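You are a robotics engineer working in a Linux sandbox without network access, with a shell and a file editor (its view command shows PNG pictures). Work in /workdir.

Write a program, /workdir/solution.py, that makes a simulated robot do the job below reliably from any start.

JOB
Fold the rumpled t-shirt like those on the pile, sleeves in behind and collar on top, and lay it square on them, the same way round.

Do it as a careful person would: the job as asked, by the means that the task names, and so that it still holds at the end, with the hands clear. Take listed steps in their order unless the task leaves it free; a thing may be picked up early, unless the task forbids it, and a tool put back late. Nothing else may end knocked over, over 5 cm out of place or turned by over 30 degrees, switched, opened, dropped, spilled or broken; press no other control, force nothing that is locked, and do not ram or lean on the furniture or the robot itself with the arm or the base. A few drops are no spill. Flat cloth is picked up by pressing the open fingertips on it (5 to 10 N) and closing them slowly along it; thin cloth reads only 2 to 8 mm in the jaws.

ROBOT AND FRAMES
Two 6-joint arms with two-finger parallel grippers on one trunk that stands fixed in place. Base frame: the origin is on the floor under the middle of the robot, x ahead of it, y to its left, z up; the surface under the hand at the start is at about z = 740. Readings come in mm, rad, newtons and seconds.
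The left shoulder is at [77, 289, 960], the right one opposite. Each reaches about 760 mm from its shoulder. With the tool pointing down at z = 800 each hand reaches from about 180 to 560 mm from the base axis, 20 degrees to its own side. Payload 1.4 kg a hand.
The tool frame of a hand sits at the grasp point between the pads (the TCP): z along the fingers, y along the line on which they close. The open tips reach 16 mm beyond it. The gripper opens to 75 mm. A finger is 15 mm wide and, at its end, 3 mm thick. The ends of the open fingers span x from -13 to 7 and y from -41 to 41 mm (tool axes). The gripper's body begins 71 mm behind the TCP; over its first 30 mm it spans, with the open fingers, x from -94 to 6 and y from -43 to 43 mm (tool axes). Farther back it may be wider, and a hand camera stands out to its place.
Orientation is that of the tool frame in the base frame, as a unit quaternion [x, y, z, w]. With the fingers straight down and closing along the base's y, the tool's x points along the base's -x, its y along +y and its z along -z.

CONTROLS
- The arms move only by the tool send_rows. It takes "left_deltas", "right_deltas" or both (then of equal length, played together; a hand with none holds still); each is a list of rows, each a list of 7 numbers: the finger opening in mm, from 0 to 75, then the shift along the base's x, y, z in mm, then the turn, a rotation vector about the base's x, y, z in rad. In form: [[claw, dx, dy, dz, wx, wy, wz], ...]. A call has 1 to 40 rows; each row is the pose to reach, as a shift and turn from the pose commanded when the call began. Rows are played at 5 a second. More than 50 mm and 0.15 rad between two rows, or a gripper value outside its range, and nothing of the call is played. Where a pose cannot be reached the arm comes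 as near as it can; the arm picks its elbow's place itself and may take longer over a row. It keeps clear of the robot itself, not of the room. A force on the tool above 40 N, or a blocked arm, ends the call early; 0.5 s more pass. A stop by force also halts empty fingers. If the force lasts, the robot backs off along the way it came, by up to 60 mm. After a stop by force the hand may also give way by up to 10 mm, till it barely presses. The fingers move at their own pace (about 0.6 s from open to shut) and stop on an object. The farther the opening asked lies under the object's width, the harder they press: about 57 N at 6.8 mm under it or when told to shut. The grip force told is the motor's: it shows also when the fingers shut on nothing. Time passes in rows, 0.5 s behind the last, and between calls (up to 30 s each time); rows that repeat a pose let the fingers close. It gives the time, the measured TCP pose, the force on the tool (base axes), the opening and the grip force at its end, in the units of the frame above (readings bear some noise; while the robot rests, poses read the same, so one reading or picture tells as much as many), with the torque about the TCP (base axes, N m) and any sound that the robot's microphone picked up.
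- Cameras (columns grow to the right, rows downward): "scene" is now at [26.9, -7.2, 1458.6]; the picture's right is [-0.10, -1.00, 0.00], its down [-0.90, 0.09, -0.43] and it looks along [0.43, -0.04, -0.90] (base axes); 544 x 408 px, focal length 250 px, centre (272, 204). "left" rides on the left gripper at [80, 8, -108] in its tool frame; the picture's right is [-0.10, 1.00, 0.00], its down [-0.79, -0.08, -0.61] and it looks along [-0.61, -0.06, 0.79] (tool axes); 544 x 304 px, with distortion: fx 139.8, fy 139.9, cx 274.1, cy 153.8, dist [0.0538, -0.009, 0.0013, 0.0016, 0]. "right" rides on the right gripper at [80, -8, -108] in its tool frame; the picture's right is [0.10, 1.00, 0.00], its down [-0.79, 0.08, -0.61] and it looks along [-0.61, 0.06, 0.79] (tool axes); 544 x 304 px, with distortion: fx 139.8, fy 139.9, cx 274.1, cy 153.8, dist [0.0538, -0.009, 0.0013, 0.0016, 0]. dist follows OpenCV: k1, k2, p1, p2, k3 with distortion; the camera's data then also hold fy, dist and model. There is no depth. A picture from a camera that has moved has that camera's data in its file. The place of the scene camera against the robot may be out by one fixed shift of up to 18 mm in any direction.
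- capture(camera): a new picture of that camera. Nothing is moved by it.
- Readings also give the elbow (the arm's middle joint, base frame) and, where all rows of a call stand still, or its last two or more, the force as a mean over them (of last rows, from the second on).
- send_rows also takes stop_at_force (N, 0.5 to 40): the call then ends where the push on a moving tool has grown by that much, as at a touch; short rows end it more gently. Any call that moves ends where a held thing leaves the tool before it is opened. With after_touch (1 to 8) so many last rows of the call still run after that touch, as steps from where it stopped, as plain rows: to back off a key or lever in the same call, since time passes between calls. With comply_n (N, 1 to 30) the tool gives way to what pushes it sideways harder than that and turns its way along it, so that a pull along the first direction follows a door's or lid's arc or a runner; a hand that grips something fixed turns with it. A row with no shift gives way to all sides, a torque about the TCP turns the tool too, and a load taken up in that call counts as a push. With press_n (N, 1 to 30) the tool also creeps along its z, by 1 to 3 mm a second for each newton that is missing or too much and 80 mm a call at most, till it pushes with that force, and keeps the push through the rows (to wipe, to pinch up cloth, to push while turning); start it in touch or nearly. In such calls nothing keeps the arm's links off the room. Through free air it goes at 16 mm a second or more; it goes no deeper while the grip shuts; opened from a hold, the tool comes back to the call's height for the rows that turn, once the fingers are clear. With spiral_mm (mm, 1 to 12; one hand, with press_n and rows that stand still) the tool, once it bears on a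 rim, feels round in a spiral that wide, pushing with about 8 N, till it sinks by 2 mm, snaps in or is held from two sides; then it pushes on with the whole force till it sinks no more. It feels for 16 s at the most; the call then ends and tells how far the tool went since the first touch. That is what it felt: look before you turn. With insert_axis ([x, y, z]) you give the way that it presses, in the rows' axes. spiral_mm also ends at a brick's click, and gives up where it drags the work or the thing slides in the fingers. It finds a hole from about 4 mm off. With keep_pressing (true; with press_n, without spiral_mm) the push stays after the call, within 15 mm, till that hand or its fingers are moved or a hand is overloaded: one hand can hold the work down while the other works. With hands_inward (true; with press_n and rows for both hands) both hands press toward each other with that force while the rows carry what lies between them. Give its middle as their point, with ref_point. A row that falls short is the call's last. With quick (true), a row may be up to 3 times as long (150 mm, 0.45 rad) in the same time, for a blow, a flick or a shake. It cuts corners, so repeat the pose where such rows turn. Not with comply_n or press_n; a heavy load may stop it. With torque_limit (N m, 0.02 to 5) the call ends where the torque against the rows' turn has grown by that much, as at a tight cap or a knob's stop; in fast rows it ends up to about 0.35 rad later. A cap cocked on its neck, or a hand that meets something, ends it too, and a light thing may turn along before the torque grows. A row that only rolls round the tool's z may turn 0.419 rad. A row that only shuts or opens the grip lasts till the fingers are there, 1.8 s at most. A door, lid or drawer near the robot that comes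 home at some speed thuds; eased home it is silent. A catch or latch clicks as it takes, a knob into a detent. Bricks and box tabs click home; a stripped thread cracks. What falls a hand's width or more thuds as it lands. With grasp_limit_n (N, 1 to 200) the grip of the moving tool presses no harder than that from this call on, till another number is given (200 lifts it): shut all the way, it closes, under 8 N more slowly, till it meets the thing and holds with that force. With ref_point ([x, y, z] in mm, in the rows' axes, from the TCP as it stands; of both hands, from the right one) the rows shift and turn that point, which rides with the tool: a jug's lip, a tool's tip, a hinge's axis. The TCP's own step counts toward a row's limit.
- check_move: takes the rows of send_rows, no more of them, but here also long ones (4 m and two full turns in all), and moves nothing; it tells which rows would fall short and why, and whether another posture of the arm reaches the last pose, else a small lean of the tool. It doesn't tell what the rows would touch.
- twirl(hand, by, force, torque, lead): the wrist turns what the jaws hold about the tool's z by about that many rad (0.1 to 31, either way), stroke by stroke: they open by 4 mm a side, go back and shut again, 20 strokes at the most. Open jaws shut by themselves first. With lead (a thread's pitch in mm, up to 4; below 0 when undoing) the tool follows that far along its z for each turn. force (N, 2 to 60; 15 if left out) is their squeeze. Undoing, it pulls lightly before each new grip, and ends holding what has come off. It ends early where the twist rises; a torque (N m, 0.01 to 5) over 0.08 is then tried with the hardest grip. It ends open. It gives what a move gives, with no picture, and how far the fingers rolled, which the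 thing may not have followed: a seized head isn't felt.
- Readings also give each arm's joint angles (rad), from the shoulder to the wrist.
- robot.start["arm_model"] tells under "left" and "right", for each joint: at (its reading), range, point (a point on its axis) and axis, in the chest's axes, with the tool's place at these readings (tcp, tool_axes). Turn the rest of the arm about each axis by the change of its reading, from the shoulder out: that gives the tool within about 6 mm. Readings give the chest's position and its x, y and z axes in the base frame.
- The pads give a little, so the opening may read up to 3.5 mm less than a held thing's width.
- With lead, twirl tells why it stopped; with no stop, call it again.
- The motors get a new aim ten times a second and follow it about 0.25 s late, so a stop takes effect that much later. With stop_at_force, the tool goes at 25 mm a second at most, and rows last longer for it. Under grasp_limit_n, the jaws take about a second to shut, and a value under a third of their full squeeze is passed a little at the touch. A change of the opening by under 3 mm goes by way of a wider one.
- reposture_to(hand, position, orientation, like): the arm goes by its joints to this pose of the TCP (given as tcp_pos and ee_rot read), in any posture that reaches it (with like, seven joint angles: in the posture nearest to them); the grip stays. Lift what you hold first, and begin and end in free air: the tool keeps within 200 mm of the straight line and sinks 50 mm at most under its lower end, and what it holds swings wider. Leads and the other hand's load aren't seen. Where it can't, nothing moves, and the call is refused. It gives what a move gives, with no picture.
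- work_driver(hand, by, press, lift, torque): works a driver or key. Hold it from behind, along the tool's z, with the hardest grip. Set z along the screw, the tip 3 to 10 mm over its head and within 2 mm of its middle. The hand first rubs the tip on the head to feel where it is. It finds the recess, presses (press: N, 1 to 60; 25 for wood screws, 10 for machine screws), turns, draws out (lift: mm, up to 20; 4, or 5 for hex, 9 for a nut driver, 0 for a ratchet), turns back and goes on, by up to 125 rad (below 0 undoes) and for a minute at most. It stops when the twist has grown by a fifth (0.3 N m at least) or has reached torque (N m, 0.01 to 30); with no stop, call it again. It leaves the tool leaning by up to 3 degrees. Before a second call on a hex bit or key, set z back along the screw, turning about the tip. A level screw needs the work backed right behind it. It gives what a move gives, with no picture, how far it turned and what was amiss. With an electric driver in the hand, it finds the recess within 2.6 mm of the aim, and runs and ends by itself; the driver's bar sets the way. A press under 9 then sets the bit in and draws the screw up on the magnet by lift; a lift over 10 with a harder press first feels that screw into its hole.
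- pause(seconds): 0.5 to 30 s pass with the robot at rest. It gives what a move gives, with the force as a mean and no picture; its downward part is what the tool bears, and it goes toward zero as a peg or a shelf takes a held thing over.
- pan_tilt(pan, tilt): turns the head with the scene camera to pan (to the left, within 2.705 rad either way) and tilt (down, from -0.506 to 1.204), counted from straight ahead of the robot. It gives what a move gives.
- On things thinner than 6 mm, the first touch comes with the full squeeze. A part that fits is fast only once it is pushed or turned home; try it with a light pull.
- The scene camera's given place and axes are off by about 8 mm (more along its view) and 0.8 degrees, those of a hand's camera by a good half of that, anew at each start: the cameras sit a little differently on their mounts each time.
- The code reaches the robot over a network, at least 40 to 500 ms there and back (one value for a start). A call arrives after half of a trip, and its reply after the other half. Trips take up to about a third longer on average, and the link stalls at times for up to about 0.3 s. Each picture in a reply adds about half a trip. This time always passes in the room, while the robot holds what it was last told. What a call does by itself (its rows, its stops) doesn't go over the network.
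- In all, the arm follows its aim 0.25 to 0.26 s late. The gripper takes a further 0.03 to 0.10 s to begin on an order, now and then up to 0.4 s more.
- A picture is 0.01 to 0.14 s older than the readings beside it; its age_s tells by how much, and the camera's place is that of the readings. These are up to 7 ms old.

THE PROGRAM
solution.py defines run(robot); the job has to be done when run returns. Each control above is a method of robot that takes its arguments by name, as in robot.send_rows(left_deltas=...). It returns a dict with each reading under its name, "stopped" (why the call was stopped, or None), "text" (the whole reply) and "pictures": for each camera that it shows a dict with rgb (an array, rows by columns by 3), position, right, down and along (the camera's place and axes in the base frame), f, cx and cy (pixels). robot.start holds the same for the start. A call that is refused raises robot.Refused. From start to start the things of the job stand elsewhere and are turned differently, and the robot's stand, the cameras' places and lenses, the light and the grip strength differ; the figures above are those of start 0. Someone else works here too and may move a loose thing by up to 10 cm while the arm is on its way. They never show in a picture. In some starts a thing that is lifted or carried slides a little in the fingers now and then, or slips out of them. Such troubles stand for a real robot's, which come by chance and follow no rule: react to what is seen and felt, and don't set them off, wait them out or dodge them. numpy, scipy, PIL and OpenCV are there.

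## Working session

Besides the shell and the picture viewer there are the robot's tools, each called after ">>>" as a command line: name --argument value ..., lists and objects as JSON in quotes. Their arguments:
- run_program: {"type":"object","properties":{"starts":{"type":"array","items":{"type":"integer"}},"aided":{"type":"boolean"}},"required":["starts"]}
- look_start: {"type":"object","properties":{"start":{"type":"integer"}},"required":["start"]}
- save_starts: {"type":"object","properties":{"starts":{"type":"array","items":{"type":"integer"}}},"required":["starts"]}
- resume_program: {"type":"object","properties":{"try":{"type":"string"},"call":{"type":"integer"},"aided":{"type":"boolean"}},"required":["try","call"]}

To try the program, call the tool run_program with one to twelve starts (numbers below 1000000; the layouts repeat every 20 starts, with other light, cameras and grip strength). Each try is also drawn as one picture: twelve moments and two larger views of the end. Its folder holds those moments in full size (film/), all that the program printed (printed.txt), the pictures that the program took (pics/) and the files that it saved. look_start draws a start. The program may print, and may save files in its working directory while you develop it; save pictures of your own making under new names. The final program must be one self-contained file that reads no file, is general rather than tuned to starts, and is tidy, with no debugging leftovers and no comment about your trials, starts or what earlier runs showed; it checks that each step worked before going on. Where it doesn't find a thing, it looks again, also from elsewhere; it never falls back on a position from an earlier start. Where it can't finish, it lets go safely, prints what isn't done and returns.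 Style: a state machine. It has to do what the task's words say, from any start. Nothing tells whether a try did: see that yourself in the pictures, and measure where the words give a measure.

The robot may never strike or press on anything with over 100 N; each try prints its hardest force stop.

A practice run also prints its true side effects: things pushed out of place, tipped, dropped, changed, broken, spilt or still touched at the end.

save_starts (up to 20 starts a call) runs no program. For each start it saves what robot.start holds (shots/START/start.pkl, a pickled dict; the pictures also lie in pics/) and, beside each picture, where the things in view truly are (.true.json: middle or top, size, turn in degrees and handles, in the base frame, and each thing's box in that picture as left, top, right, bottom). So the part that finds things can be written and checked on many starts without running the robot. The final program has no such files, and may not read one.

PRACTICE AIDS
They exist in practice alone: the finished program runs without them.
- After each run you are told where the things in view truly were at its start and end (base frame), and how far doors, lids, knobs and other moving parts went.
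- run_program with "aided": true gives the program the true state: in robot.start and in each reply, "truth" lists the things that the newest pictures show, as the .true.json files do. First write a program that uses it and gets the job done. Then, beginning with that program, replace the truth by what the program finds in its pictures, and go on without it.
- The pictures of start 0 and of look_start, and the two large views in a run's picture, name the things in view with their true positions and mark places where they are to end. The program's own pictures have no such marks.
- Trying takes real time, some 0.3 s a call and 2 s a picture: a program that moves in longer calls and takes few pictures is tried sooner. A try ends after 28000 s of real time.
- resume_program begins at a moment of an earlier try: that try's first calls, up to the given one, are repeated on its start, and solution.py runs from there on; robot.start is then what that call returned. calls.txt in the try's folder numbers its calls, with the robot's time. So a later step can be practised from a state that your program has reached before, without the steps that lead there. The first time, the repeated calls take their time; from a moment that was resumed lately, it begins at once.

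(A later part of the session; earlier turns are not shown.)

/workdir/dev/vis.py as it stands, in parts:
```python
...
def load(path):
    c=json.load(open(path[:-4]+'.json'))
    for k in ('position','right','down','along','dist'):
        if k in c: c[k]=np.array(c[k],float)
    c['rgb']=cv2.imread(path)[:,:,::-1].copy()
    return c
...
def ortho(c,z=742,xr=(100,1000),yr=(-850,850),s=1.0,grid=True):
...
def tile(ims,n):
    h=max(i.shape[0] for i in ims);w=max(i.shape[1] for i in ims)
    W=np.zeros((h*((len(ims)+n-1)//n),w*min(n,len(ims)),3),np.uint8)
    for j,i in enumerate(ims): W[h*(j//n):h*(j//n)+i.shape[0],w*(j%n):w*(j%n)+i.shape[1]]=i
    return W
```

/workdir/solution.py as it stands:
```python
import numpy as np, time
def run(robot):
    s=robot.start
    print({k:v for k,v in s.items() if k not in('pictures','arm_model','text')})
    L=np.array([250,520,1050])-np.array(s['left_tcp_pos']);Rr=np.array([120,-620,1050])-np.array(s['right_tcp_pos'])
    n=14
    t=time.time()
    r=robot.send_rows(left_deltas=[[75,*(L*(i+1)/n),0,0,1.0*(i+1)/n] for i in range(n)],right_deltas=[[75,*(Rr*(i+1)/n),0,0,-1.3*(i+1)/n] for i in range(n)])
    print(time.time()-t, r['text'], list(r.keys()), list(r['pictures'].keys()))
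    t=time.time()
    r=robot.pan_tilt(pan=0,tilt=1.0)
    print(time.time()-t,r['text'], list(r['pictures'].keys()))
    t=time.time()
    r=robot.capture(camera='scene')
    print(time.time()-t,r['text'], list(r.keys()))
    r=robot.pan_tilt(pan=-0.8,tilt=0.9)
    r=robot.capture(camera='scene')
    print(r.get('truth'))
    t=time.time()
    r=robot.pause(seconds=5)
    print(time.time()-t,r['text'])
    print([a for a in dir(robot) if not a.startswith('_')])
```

View /workdir/view/a.png

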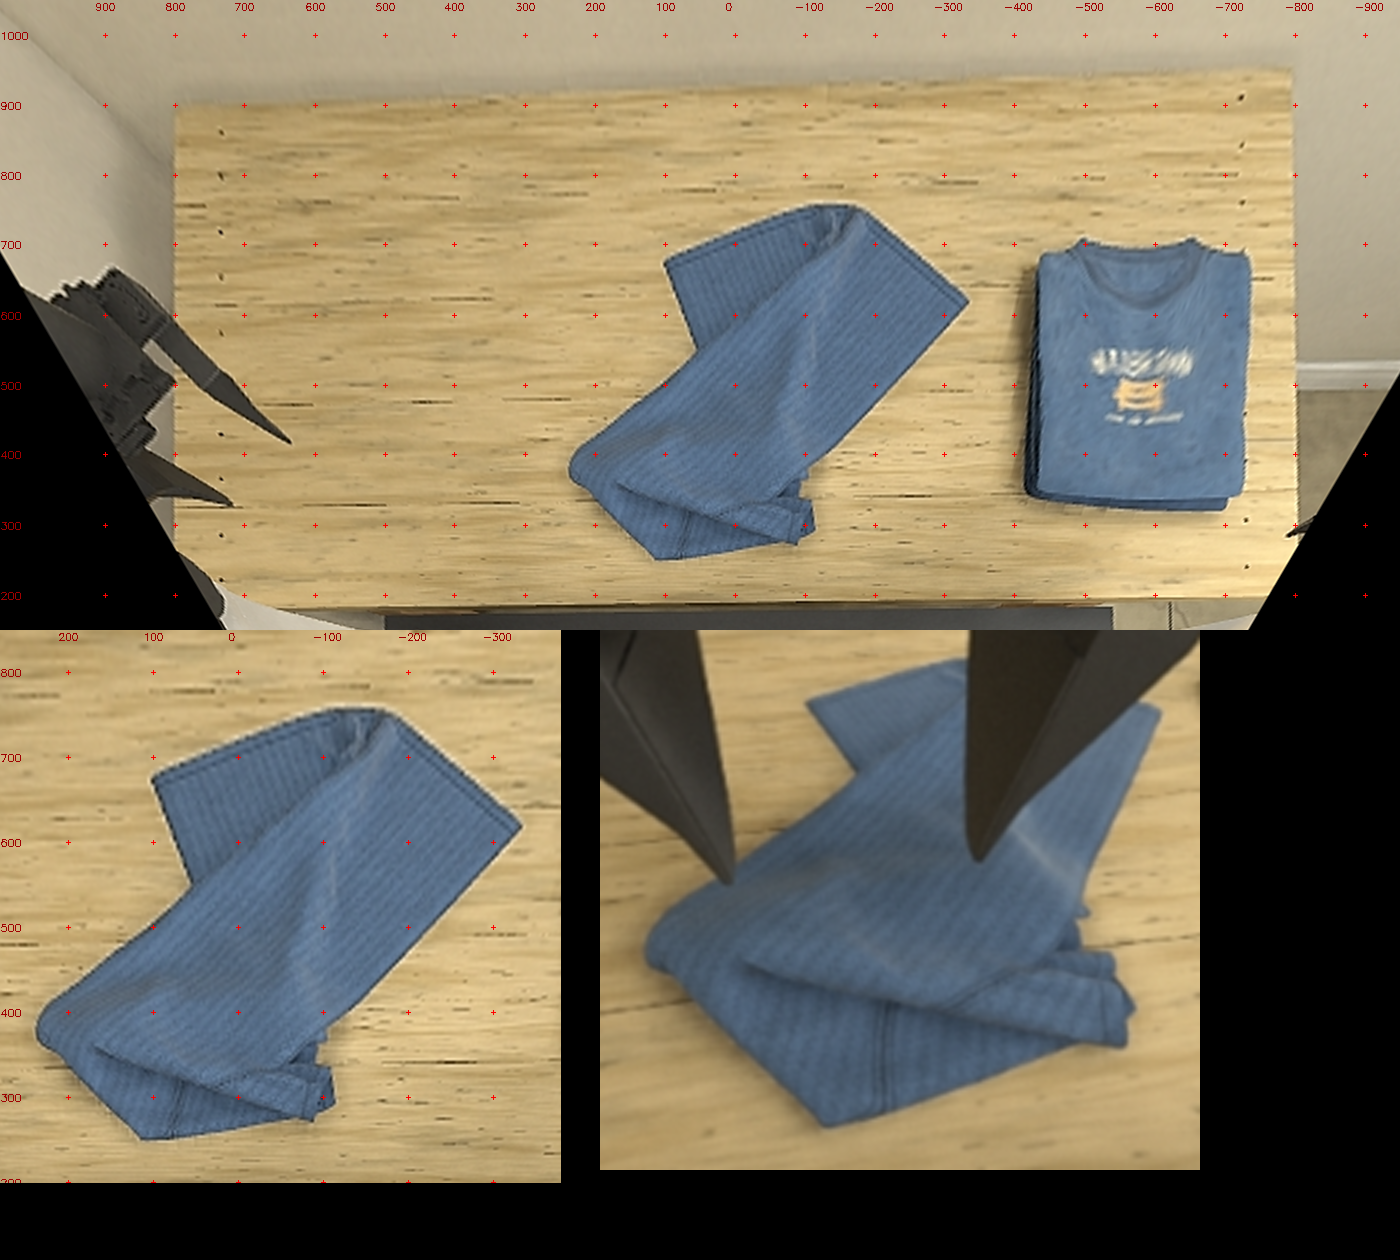

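```bash
cd /workdir && cat > dev/lib0.py <<'E'
import time
import numpy as np
import cv2
from scipy.spatial.transform import Rotation, Slerp
np.set_printoptions(precision=1, suppress=True, linewidth=200)
HANDS = ('left', 'right')
SIDE = {'left': 1.0, 'right': -1.0}
TABLE = 740.0
LIMITS = np.array([[-2.58, 3.02], [-1.535, 2.059], [0.035, 3.054], [-1.535, 1.535], [0.035, 3.106], [-2.059, 2.059]])
def base(h): return np.array([60.0, 300.0 * SIDE[h]])
def unit(v):
    v = np.asarray(v, float); return v / max(np.linalg.norm(v), 1e-9)
def ik(h, p, R):
    """joint angles (6) and margin (rad; <0 unreachable)"""
    M = R.as_matrix(); x, z = M[:, 0], M[:, 2]
    w = p - 166.3 * z - 44.0 * x - np.array([*base(h), 960.0])
    az = np.arctan2(w[1], w[0]); e = np.array([np.cos(az), np.sin(az), 0]); n = np.array([-e[1], e[0], 0])
    pitch = np.arctan2(-z[2], z @ e)
    r = np.hypot(w[0], w[1]) - 20 - 74 * np.cos(pitch); hh = w[2] + 74 * np.sin(pitch)
    d = np.hypot(r, hh); a, b = 264.0, 252.24
    if d > a + b - 1: return None, -(d - a - b + 1) / 200
    q2 = np.pi / 2 - np.arctan2(hh, r) - np.arccos(np.clip((a * a + d * d - b * b) / (2 * a * d), -1, 1))
    bend = np.pi - np.arccos(np.clip((a * a + b * b - d * d) / (2 * a * b), -1, 1))
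    q3 = bend + np.arctan2(60, 245)
    q4 = pitch - q2 - (q3 - np.pi / 2)
    q5 = np.pi / 2 + SIDE[h] * np.arcsin(np.clip(z @ n, -1, 1))
    x0 = -(np.sin(pitch) * e + np.array([0, 0, np.cos(pitch)]))
    q6 = -SIDE[h] * np.arctan2(np.cross(x0, x) @ z, x0 @ x)
    q = np.array([-SIDE[h] * az, q2, q3, q4, q5, q6])
    return q, min(np.min(q - LIMITS[:, 0]), np.min(LIMITS[:, 1] - q), bend - 0.12)
DOWN = Rotation.from_quat([0, 1, 0, 0])
def orient(yaw, tilt=0.0, toward=None):
    """fingers down, turned by yaw; then tips leaned by tilt toward the azimuth"""
    toward = yaw if toward is None else toward
    return Rotation.from_rotvec(tilt * np.array([np.sin(toward), -np.cos(toward), 0])) * Rotation.from_rotvec([0, 0, yaw]) * DOWN
TIP = np.array([-3.0, 0, 16.0])
def azim(h, p): d = np.asarray(p[:2]) - base(h); return np.arctan2(d[1], d[0])
class Bot:
    """poses are those of the fingertip point"""
    def __init__(s, robot):
        s.robot = robot; s.r = robot.start
        if 'left_tcp_pos' not in s.r: s.r = robot.pause(seconds=0.5)
        s.p = {}; s.R = {}; s.g = {}
        for h in HANDS:
            s.sync(h); s.g[h] = 0.0 if s.r[h + '_gripper_force'] > 5 else min(75.0, max(0, s.r[h + '_opening']))
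    def sync(s, h):
        s.p[h] = np.array(s.r[h + '_tcp_pos']); s.R[h] = Rotation.from_quat(s.r[h + '_ee_rot'])
    def tip(s, h): return s.p[h] + s.R[h].apply(TIP)
    def mtip(s, h): return np.array(s.r[h + '_tcp_pos']) + Rotation.from_quat(s.r[h + '_ee_rot']).apply(TIP)
    def show(s, tag='', hands=HANDS):
        for h in hands:
            e = (Rotation.from_quat(s.r[h + '_ee_rot']) * s.R[h].inv()).as_rotvec(degrees=True)
            print(tag, 't', s.r['time_s'], h[0], 'cmd', s.tip(h), 'err', s.mtip(h) - s.tip(h), 'rot', e, 'F', np.array(s.r.get(h + '_mean force', s.r[h + '_ft_force'])), 'open', s.r[h + '_opening'], s.r[h + '_gripper_force'])
    def go(s, *ways, speed=200.0, turn=0.14, hold=0, **kw):
        """each way: {hand: (tip, R, grip)}, None keeps"""
        cur = {h: (s.tip(h), s.R[h], s.g[h]) for h in HANDS}; hands = [h for h in HANDS if any(h in w for w in ways)]
        rows = []
        for w in ways:
            nxt = {h: tuple(c if v is None else v for c, v in zip(cur[h], w.get(h, (None,) * 3))) for h in HANDS}
            n = 1; sp = w.get('speed', speed)
            for h in hands:
                ang = (nxt[h][1] * cur[h][1].inv()).magnitude()
                n = max(n, w.get('rows', 1), int(np.ceil(max(np.linalg.norm(np.asarray(nxt[h][0]) - cur[h][0]) / (sp / 5), ang / turn) - 1e-6)))
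            for i in range(1, n + 1):
                t = i / n; row = {}
                for h in hands:
                    R = Rotation.from_rotvec(t * (nxt[h][1] * cur[h][1].inv()).as_rotvec()) * cur[h][1]
                    row[h] = ((1 - t) * np.asarray(cur[h][0]) + t * np.asarray(nxt[h][0]) - R.apply(TIP), R, (1 - t) * cur[h][2] + t * nxt[h][2])
                    q, m = ik(h, *row[h][:2])
                    if m < 0: print('  unreachable', h, row[h][0], round(m, 2), None if q is None else np.degrees(q))
                rows.append(row)
            cur = nxt
        rows += rows[-1:] * hold
        for k in range(0, len(rows), 40):
            part = rows[k:k + 40]
            args = {h + '_deltas': [[float(np.clip(r[h][2], 0, 75)), *map(float, r[h][0] - s.p[h]), *map(float, (r[h][1] * s.R[h].inv()).as_rotvec())] for r in part] for h in hands}
            s.r = s.robot.send_rows(**args, **kw)
            for h in hands: s.p[h], s.R[h], s.g[h] = part[-1][h]
            extra = [l for l in s.r['text'].split('\n') if not l.startswith(('time_s', 'left_', 'right_', 'chest', 'head', 'left joints', 'right joints'))]
            if extra: print('  NOTE', extra)
            if s.r['stopped']:
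                print('  STOPPED', s.r['stopped']); s.show('stop')
                for h in hands: s.sync(h)
                return False
        return True
    def snap(s, cam='scene'):
        r = s.robot.capture(camera=cam)
        for t in r.get('truth', []):
            if 'neck' in t: s.truth = t; print('  truth', t['own_corners'], 'neck', t['neck'], 'open', t['lies_open'], 'top', t['top_z'], {k: v for k, v in t.items() if k not in ('own_corners', 'neck', 'lies_open', 'top_z', 'name', 'box')})
        return r['pictures'][cam]
    def state(s):
        print('STATE', s.r['time_s'], {h: ([round(float(v), 2) for v in s.p[h]], [round(float(v), 5) for v in s.R[h].as_quat()], float(s.g[h])) for h in HANDS})
    def restore(s, st):
        for h in HANDS: s.p[h], s.R[h], s.g[h] = np.array(st[h][0]), Rotation.from_quat(st[h][1]), st[h][2]
    def park(s):
        s.go({h: (np.array([200, 560 * SIDE[h], 1000.]), orient(1.08 * SIDE[h], 0.2), None) for h in HANDS}, speed=230)
def lean(h, p, yaw=None, margin=0.35, least=0.0):
    az = azim(h, p); yaw = az if yaw is None else yaw
    best = None
    for t in np.arange(least, 1.9, 0.04):
        R = orient(yaw, t, az); q, m = ik(h, np.asarray(p) - R.apply(TIP), R)
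        if m > margin: return R
        if best is None or m > best[0]: best = (m, R)
    return best[1]
def P(xy, z): return np.array([xy[0], xy[1], z], float)
E
cat > dev/e.py <<'E'
def run(robot):
    b = Bot(robot)
    for h in HANDS: print(np.round(ik(h, b.p[h], b.R[h])[0],3).tolist(), b.r[h+'_joint angles'])
    t = robot.start['truth'][0]
    g = {'left': np.array([672., 80]), 'right': np.array([616., -285])}
    R = {h: lean(h, P(g[h], 740)) for h in HANDS}
    for h in HANDS: print(np.degrees(np.arccos(-R[h].as_matrix()[2,2])))
    b.go({h: (P(g[h], 800), R[h], 45) for h in HANDS}, hold=2); b.show()
    print(robot.check_move(left_deltas=[[45,0,0,0,0,0,0]])['text'])
    b.snap('left'); b.snap('right')
    for z in (765, 755, 750, 745, 740, 735, 730):
        b.go({h: (P(g[h], z), R[h], 45) for h in HANDS}, hold=2, speed=80); b.show()
    b.snap('left'); b.snap('right'); b.snap()
    b.go({**{h: (None, None, 0) for h in HANDS}, 'rows': 8}, hold=2); b.show('closed')
    b.snap('left'); b.snap('right')
    b.go({h: (P(g[h], 830), None, None) for h in HANDS}, speed=100, hold=2); b.show('lift')
    b.snap('left'); b.snap('right'); b.snap()
    b.state()
E
cat dev/lib0.py dev/e.py > solution.py
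cat > dev/sheet.py <<'E'
import sys;sys.path.insert(0,'/workdir/dev')
from vis import *
import argparse
ap=argparse.ArgumentParser();ap.add_argument('run',nargs='?',default='');ap.add_argument('-c',default='');ap.add_argument('-n',type=int,default=3);ap.add_argument('-f',type=int,default=1);ap.add_argument('-t',type=int,default=9999);ap.add_argument('-o',action='store_true');ap.add_argument('-s',type=float,default=1);ap.add_argument('-k',default='');ap.add_argument('-r',default='100,950,-800,600');ap.add_argument('-z',type=float,default=742);ap.add_argument('--crop',default='')
a=ap.parse_args()
d=sorted(glob.glob(f'/workdir/runs/{a.run}*'),key=lambda p:int(os.path.basename(p).split('_')[0]))[-1];ims=[]
r=list(map(int,a.r.split(',')))
for p in sorted(glob.glob(d+'/pics/*.png')):
    b=os.path.basename(p);k=int(b.split('_')[0])
    if not(a.f<=k<=a.t) or (a.c and b.split('_')[1][0] not in a.c) or (a.k and str(k) not in a.k.split(',')): continue
    if a.o: im=ortho(load(p),z=a.z,xr=r[:2],yr=r[2:],s=a.s)
    else:
        im=cv2.imread(p)
        if a.crop: c=list(map(int,a.crop.split(',')));im=im[c[2]:c[3],c[0]:c[1]]
        im=cv2.resize(im,None,fx=a.s,fy=a.s,interpolation=cv2.INTER_AREA if a.s<1 else cv2.INTER_CUBIC)
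    cv2.putText(im,b[:-4],(3,im.shape[0]-5),0,0.45,(0,255,255));ims.append(im)
W=tile(ims,a.n);cv2.imwrite('/workdir/view/a.png',W);print(d,len(ims),W.shape)
E
```

```text
(no output)
```

>>> run_program --starts '[0]' --aided true

```text
start 0: the program ran to its end; ended at 27 s after 21 calls; force stops 0; side effects: work shirt is still touched; picture: runs/004_start0/film.png
truly, at the start (base frame, mm): blue t-shirt middle [454.0, 0.0, 753.0], its own corners (two of the hem, then the upper outer ends) [[685.0, 111.0, 742.0], [616.0, -321.0, 742.0], [287.0, -79.0, 741.0], [340.0, -78.0, 751.0]], the middle of its top edge [347.0, 169.0, 747.0], 46% lying open
truly, at the end (base frame, mm): blue t-shirt middle [458.0, 0.0, 759.0], its own corners (two of the hem, then the upper outer ends) [[672.0, 91.0, 815.0], [608.0, -297.0, 809.0], [287.0, -79.0, 741.0], [340.0, -78.0, 751.0]], the middle of its top edge [347.0, 168.0, 747.0], 44% lying open; folded blue t-shirt middle [506.0, -534.0, 769.0], turned -92.0 degrees; folded blue t-shirt middle [511.0, -545.0, 749.0], turned -95.0 degrees
.0] open 0.46 top 791.0 {'centre': [455.0, 0.0, 753.0], 'corners': [[752.0, -74.0, 742.0], [379.0, 242.0, 758.0], [276.0, -77.0, 752.0], [616.0, -321.0, 742.0]]}
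  truth [[698.0, 105.0, 742.0], [616.0, -321.0, 742.0], [287.0, -79.0, 741.0], [340.0, -78.0, 751.0]] neck [347.0, 169.0, 747.0] open 0.46 top 791.0 {'centre': [455.0, 0.0, 753.0], 'corners': [[752.0, -74.0, 742.0], [379.0, 242.0, 758.0], [276.0, -77.0, 752.0], [616.0, -321.0, 742.0]]}
closed t 24.9 l cmd [672.  80. 730.] err [12.3 -7.4 15.8] rot [-2.  -2.9 -0.2] F [-6.3  1.9  7.3] open 1.8 57.4
closed t 24.9 r cmd [ 616. -285.  730.] err [ 1.1  6.9 14. ] rot [ 1.7 -0.5  0.3] F [-0.8  0.3 18.8] open 4.8 7.2
  truth [[682.0, 87.0, 742.0], [615.0, -296.0, 743.0], [287.0, -79.0, 741.0], [340.0, -78.0, 751.0]] neck [347.0, 169.0, 747.0] open 0.46 top 791.0 {'centre': [459.0, 1.0, 753.0], 'corners': [[748.0, -43.0, 742.0], [379.0, 242.0, 758.0], [276.0, -77.0, 751.0], [615.0, -296.0, 743.0]]}
  truth [[682.0, 87.0, 742.0], [615.0, -296.0, 743.0], [287.0, -79.0, 741.0], [340.0, -78.0, 751.0]] neck [347.0, 169.0, 747.0] open 0.46 top 791.0 {'centre': [459.0, 1.0, 753.0], 'corners': [[748.0, -43.0, 742.0], [379.0, 242.0, 758.0], [276.0, -77.0, 751.0], [615.0, -296.0, 743.0]]}
lift t 27.0 l cmd [672.  80. 830.] err [ 0.9 -2.2 -3.6] rot [-0.9  0.2 -0.1] F [-0.4 -0.6 -2. ] open 1.8 57.0
lift t 27.0 r cmd [ 616. -285.  830.] err [ 0.8  4.  -0.5] rot [ 1.  -0.2  0. ] F [-6.5  0.5  0.3] open 2.9 56.4
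  truth [[672.0, 91.0, 814.0], [608.0, -297.0, 810.0], [287.0, -79.0, 741.0], [340.0, -78.0, 751.0]] neck [347.0, 168.0, 747.0] open 0.44 top 831.0 {'centre': [458.0, 0.0, 759.0], 'corners': [[734.0, -16.0, 769.0], [380.0, 242.0, 759.0], [276.0, -76.0, 751.0], [608.0, -297.0, 810.0]]}
  truth [[672.0, 91.0, 814.0], [608.0, -297.0, 809.0], [287.0, -79.0, 741.0], [340.0, -78.0, 751.0]] neck [347.0, 168.0, 747.0] open 0.44 top 831.0 {'centre': [458.0, 0.0, 759.0], 'corners': [[734.0, -16.0, 769.0], [380.0, 242.0, 759.0], [276.0, -76.0, 751.0], [608.0, -297.0, 809.0]]}
  truth [[672.0, 91.0, 814.0], [608.0, -297.0, 809.0], [287.0, -79.0, 741.0], [340.0, -78.0, 751.0]] neck [347.0, 168.0, 747.0] open 0.44 top 831.0 {'centre': [458.0, 0.0, 759.0], 'corners': [[734.0, -16.0, 769.0], [380.0, 242.0, 759.0], [276.0, -76.0, 751.0], [608.0, -297.0, 809.0]]}
STATE 27.0 {'left': ([660.34, 84.19, 840.55], [0.16186, 0.92876, -0.05726, 0.32854], 0.0), 'right': ([608.12, -285.21, 844.24], [-0.01331, 0.98714, 0.00215, 0.1593], 0.0)}
```

```bash
cd /workdir; cat runs/004*/printed.txt | cut -c1-200; python3 dev/sheet.py -s 0.8
```

```text
[0.575, 0.331, 1.503, 1.3, 1.562, 0.563] [0.574, 0.33, 0.0, 1.504, 1.299, 1.562, 0.564]
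[0.528, 0.25, 1.512, 1.374, 1.565, 0.52] [0.529, 0.25, 0.0, 1.513, 1.374, 1.564, 0.518]
38.96113006889597
18.33464944418633
 t 3.0 l cmd [672.  80. 800.] err [-2.3  0.5  0.3] rot [0.1 0.4 0.7] F [-3.9  1.5  1. ] open 45.0 0.0
 t 3.0 r cmd [ 616. -285.  800.] err [ 0.5 -1.4 -0.7] rot [-0.5 -0.4 -0.5] F [-5.5 -0.1 -0.2] open 45.0 0.1
every row is in reach
  truth [[685.0, 111.0, 742.0], [616.0, -321.0, 742.0], [287.0, -79.0, 741.0], [340.0, -78.0, 751.0]] neck [347.0, 169.0, 747.0] open 0.46 top 791.0 {'centre': [454.0, 0.0, 753.0], 'corners': [[756.0,
  truth [[685.0, 111.0, 742.0], [616.0, -321.0, 742.0], [287.0, -79.0, 741.0], [340.0, -78.0, 751.0]] neck [347.0, 169.0, 747.0] open 0.46 top 791.0 {'centre': [454.0, 0.0, 753.0], 'corners': [[756.0,
 t 4.7 l cmd [672.  80. 765.] err [-0.9  1.1  1.2] rot [0.1 0.2 0.7] F [-0.6 -0.2  2. ] open 45.0 0.1
 t 4.7 r cmd [ 616. -285.  765.] err [-0.2 -0.9  0.7] rot [-0.3  0.1 -0.4] F [-0.2 -0.1  2.1] open 45.0 0.0
 t 5.9 l cmd [672.  80. 755.] err [-1.8  1.8  0.8] rot [0.1 0.4 0.7] F [-0.1 -0.2  1.9] open 45.0 0.1
 t 5.9 r cmd [ 616. -285.  755.] err [-0.4 -0.4  1.4] rot [-0.3  0.3 -0.4] F [-5.8 -0.2  1.2] open 45.0 0.0
 t 7.0 l cmd [672.  80. 750.] err [-1.7  1.8  0.8] rot [0.2 0.5 0.8] F [-8.9  3.1  2. ] open 45.0 0.1
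 t 7.0 r cmd [ 616. -285.  750.] err [-0.5 -1.   0.4] rot [-0.3  0.3 -0.4] F [0.6 0.1 1.6] open 45.0 0.1
 t 8.2 l cmd [672.  80. 745.] err [-0.5  0.9  2.7] rot [-0.1  0.1  0.7] F [-6.8  1.9  2.4] open 45.0 0.1
 t 8.2 r cmd [ 616. -285.  745.] err [-0.2 -1.2  3.2] rot [-0.3  0.1 -0.4] F [-0.6 -0.3  3.1] open 45.0 0.1
 t 9.3 l cmd [672.  80. 740.] err [ 3.2 -0.3  6.5] rot [-0.4 -0.6  0.6] F [-9.   2.9  5.2] open 45.0 0.0
 t 9.3 r cmd [ 616. -285.  740.] err [-0.4 -0.8  6.8] rot [-0.3  0.1 -0.4] F [ 4.7 -0.4 10.7] open 44.9 0.0
 t 10.5 l cmd [672.  80. 735.] err [ 6.1 -1.8 10.9] rot [-0.9 -1.4  0.5] F [-1.6  0.6  6.4] open 45.0 0.1
 t 10.5 r cmd [ 616. -285.  735.] err [-0.6 -0.6 10.6] rot [-0.1  0.1 -0.4] F [ 3.2 -0.5 15.1] open 44.9 0.1
 t 11.7 l cmd [672.  80. 730.] err [ 9.8 -4.3 15.4] rot [-1.4 -2.3  0.4] F [-8.1  2.7  8.9] open 45.0 0.0
 t 11.7 r cmd [ 616. -285.  730.] err [-0.7 -0.5 14.2] rot [-0.1  0.  -0.3] F [ 0.9 -1.1 19.8] open 44.9 0.0
  truth [[698.0, 105.0, 742.0], [616.0, -321.0, 742.0], [287.0, -79.0, 741.0], [340.0, -78.0, 751.0]] neck [347.0, 169.0, 747.0] open 0.46 top 791.0 {'centre': [455.0, 0.0, 753.0], 'corners': [[752.0,
  truth [[698.0, 105.0, 742.0], [616.0, -321.0, 742.0], [287.0, -79.0, 741.0], [340.0, -78.0, 751.0]] neck [347.0, 169.0, 747.0] open 0.46 top 791.0 {'centre': [455.0, 0.0, 753.0], 'corners': [[752.0,
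  truth [[698.0, 105.0, 742.0], [616.0, -321.0, 742.0], [287.0, -79.0, 741.0], [340.0, -78.0, 751.0]] neck [347.0, 169.0, 747.0] open 0.46 top 791.0 {'centre': [455.0, 0.0, 753.0], 'corners': [[752.0,
closed t 24.9 l cmd [672.  80. 730.] err [12.3 -7.4 15.8] rot [-2.  -2.9 -0.2] F [-6.3  1.9  7.3] open 1.8 57.4
closed t 24.9 r cmd [ 616. -285.  730.] err [ 1.1  6.9 14. ] rot [ 1.7 -0.5  0.3] F [-0.8  0.3 18.8] open 4.8 7.2
  truth [[682.0, 87.0, 742.0], [615.0, -296.0, 743.0], [287.0, -79.0, 741.0], [340.0, -78.0, 751.0]] neck [347.0, 169.0, 747.0] open 0.46 top 791.0 {'centre': [459.0, 1.0, 753.0], 'corners': [[748.0, 
  truth [[682.0, 87.0, 742.0], [615.0, -296.0, 743.0], [287.0, -79.0, 741.0], [340.0, -78.0, 751.0]] neck [347.0, 169.0, 747.0] open 0.46 top 791.0 {'centre': [459.0, 1.0, 753.0], 'corners': [[748.0, 
lift t 27.0 l cmd [672.  80. 830.] err [ 0.9 -2.2 -3.6] rot [-0.9  0.2 -0.1] F [-0.4 -0.6 -2. ] open 1.8 57.0
lift t 27.0 r cmd [ 616. -285.  830.] err [ 0.8  4.  -0.5] rot [ 1.  -0.2  0. ] F [-6.5  0.5  0.3] open 2.9 56.4
  truth [[672.0, 91.0, 814.0], [608.0, -297.0, 810.0], [287.0, -79.0, 741.0], [340.0, -78.0, 751.0]] neck [347.0, 168.0, 747.0] open 0.44 top 831.0 {'centre': [458.0, 0.0, 759.0], 'corners': [[734.0, 
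  truth [[672.0, 91.0, 814.0], [608.0, -297.0, 809.0], [287.0, -79.0, 741.0], [340.0, -78.0, 751.0]] neck [347.0, 168.0, 747.0] open 0.44 top 831.0 {'centre': [458.0, 0.0, 759.0], 'corners': [[734.0, 
  truth [[672.0, 91.0, 814.0], [608.0, -297.0, 809.0], [287.0, -79.0, 741.0], [340.0, -78.0, 751.0]] neck [347.0, 168.0, 747.0] open 0.44 top 831.0 {'centre': [458.0, 0.0, 759.0], 'corners': [[734.0, 
STATE 27.0 {'left': ([660.34, 84.19, 840.55], [0.16186, 0.92876, -0.05726, 0.32854], 0.0), 'right': ([608.12, -285.21, 844.24], [-0.01331, 0.98714, 0.00215, 0.1593], 0.0)}
/workdir/runs/004_start0 10 (1304, 1305, 3)
```

View /workdir/view/a.png

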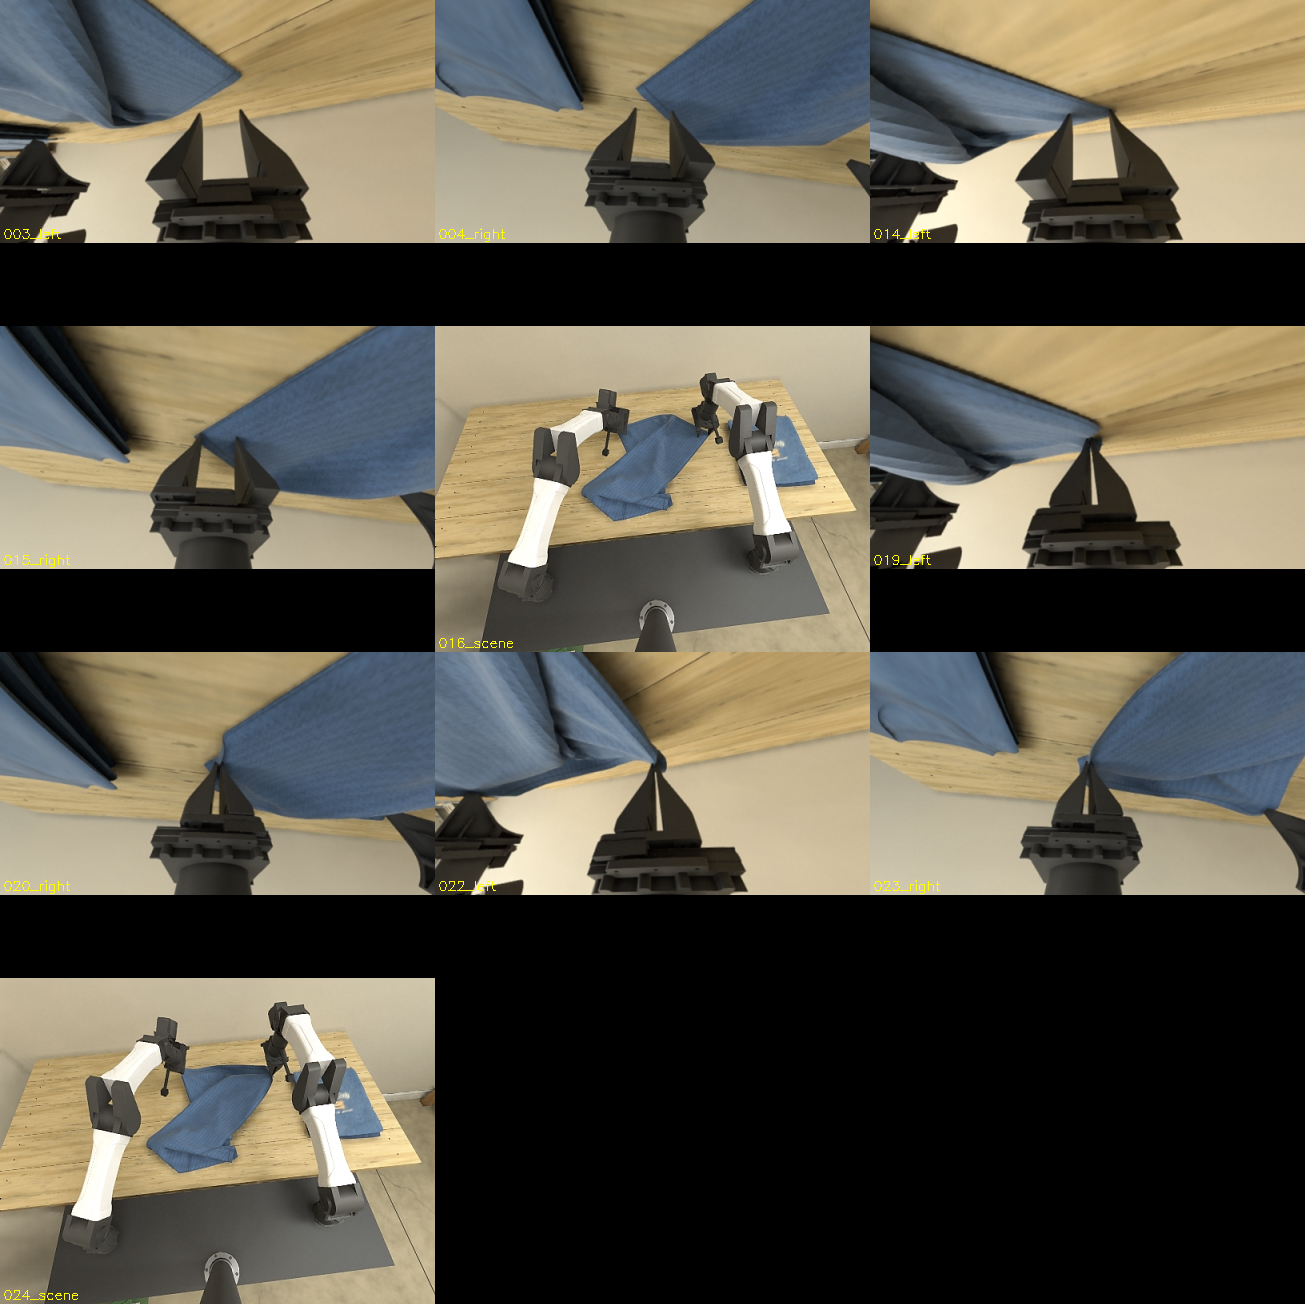

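```bash
cd /workdir && python3 - <<'E'
s=open('dev/lib0.py').read()
s=s.replace(""", {k: v for k, v in t.items() if k not in ('own_corners', 'neck', 'lies_open', 'top_z', 'name', 'box')})""",""", {k: v for k, v in t.items() if k not in ('own_corners', 'neck', 'lies_open', 'top_z', 'name', 'box', 'corners', 'centre')})""")
s=s.replace("print(tag, 't', s.r['time_s'],","print(tag, 't', s.r['time_s'], 'real', int(time.time() - T0),").replace("HANDS = (","T0 = time.time()\nHANDS = (",1)
s=s.replace("t['own_corners'], 'neck', t['neck']","np.int_(t['own_corners']).tolist(), 'neck', np.int_(t['neck']).tolist()")
open('dev/lib0.py','w').write(s)
E
cat > dev/e.py <<'E'
def run(robot):
    b = Bot(robot)
    t = robot.start['truth'][0]; c = np.array(t['own_corners'])[:, :2]
    var = {454: 0, 385: 1, 475: 2, 374: 3}[int(t['centre'][0])]
    d = c[1] - c[0]; a = np.arctan2(d[1], d[0]) - np.arctan2(-432, -69)
    rot = lambda v: Rotation.from_rotvec([0, 0, a]).apply([*v, 0])[:2]
    g = {'left': c[0] + rot([-14, -31]), 'right': c[1] + rot([0, 34])}
    R = {h: lean(h, P(g[h], 740)) for h in HANDS}
    robot.pan_tilt(pan=0, tilt=0.85)
    b.go({h: (P(g[h], 790), R[h], 45) for h in HANDS}, {**{h: (P(g[h], 738), R[h], 45) for h in HANDS}, 'speed': 100}, speed=240); b.show()
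    b.go({h: (None, None, 0) for h in HANDS}); b.show('closed')
    top = {h: P([480, 222 * SIDE[h]], 1370) for h in HANDS}
    b.go({h: (P([600, 200 * SIDE[h]], 1000), orient(0, 0.9), None) for h in HANDS}, {h: (top[h], orient(0, 1.45), None) for h in HANDS}, speed=200, hold=3); b.show('lift')
    b.snap(); b.snap('left'); b.state()
    W = lambda x, z, tilt: {h: (P([x, 222 * SIDE[h]], z), orient(0, tilt), None) for h in HANDS}
    if var in (0, 2):
        b.go(W(660, 1350, 1.7), W(640, 1230, 1.3), W(430, 1000, 0.4), W(230, 765, 0.0), speed=200)
    else:
        b.go(W(300, 1350, 1.5), W(320, 1250, 1.2), W(530, 1000, 0.8), W(750, 765, 0.9), speed=200)
    b.show('laid'); b.snap(); b.state()
    b.go({h: (None, None, 40) for h in HANDS}, {h: (b.tip(h) + [0, 0, 100], None, None) for h in HANDS})
    b.park(); b.show('end'); b.snap(); b.state()
E
cat dev/lib0.py dev/e.py > solution.py
cat > dev/mock.py <<'E'
import pickle,json,sys,importlib.util,numpy as np
class Robot:
    class Refused(Exception): pass
    def __init__(s,k):
        s.start=pickle.load(open(f'/workdir/shots/{k}/start.pkl','rb'));s.start['truth']=json.load(open(f'/workdir/shots/{k}/pics/000_scene.true.json'))['things'];s.t=0
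    def send_rows(s,**k):
        for h in('left_deltas','right_deltas'):
            if h in k:
                a=np.array([[0]*7]+k[h]);d=np.linalg.norm(np.diff(a[:,1:4],axis=0),axis=1).max();n=len(k[h])
                if d>(150 if k.get('quick') else 50): print('TOO FAST',d)
        s.t+=n*0.2+0.5
        return {**s.start,'time_s':round(s.t,1)}
    def __getattr__(s,n): return lambda **k:s.start
sp=importlib.util.spec_from_file_location('s','/workdir/solution.py');m=importlib.util.module_from_spec(sp);sp.loader.exec_module(m)
for k in sys.argv[1:]: r=Robot(int(k));m.run(r);print('TIME',r.t)
E
python3 dev/mock.py 0 3 7 6 | grep -E "unreach|FAST|TIME|Error"
```

```text
  unreachable left [ 644.5  222.  1345. ] -0.0 None
  unreachable right [ 644.5 -222.  1345. ] -0.0 None
TIME 17.200000000000003
TIME 18.6
  unreachable left [ 644.5  222.  1345. ] -0.0 None
  unreachable right [ 644.5 -222.  1345. ] -0.0 None
TIME 17.6
TIME 18.6
```

```bash
cd /workdir && sed -i 's/W(660, 1350, 1.7)/W(640, 1350, 1.7)/' dev/e.py && cat dev/lib0.py dev/e.py > solution.py
```

```text
(no output)
```

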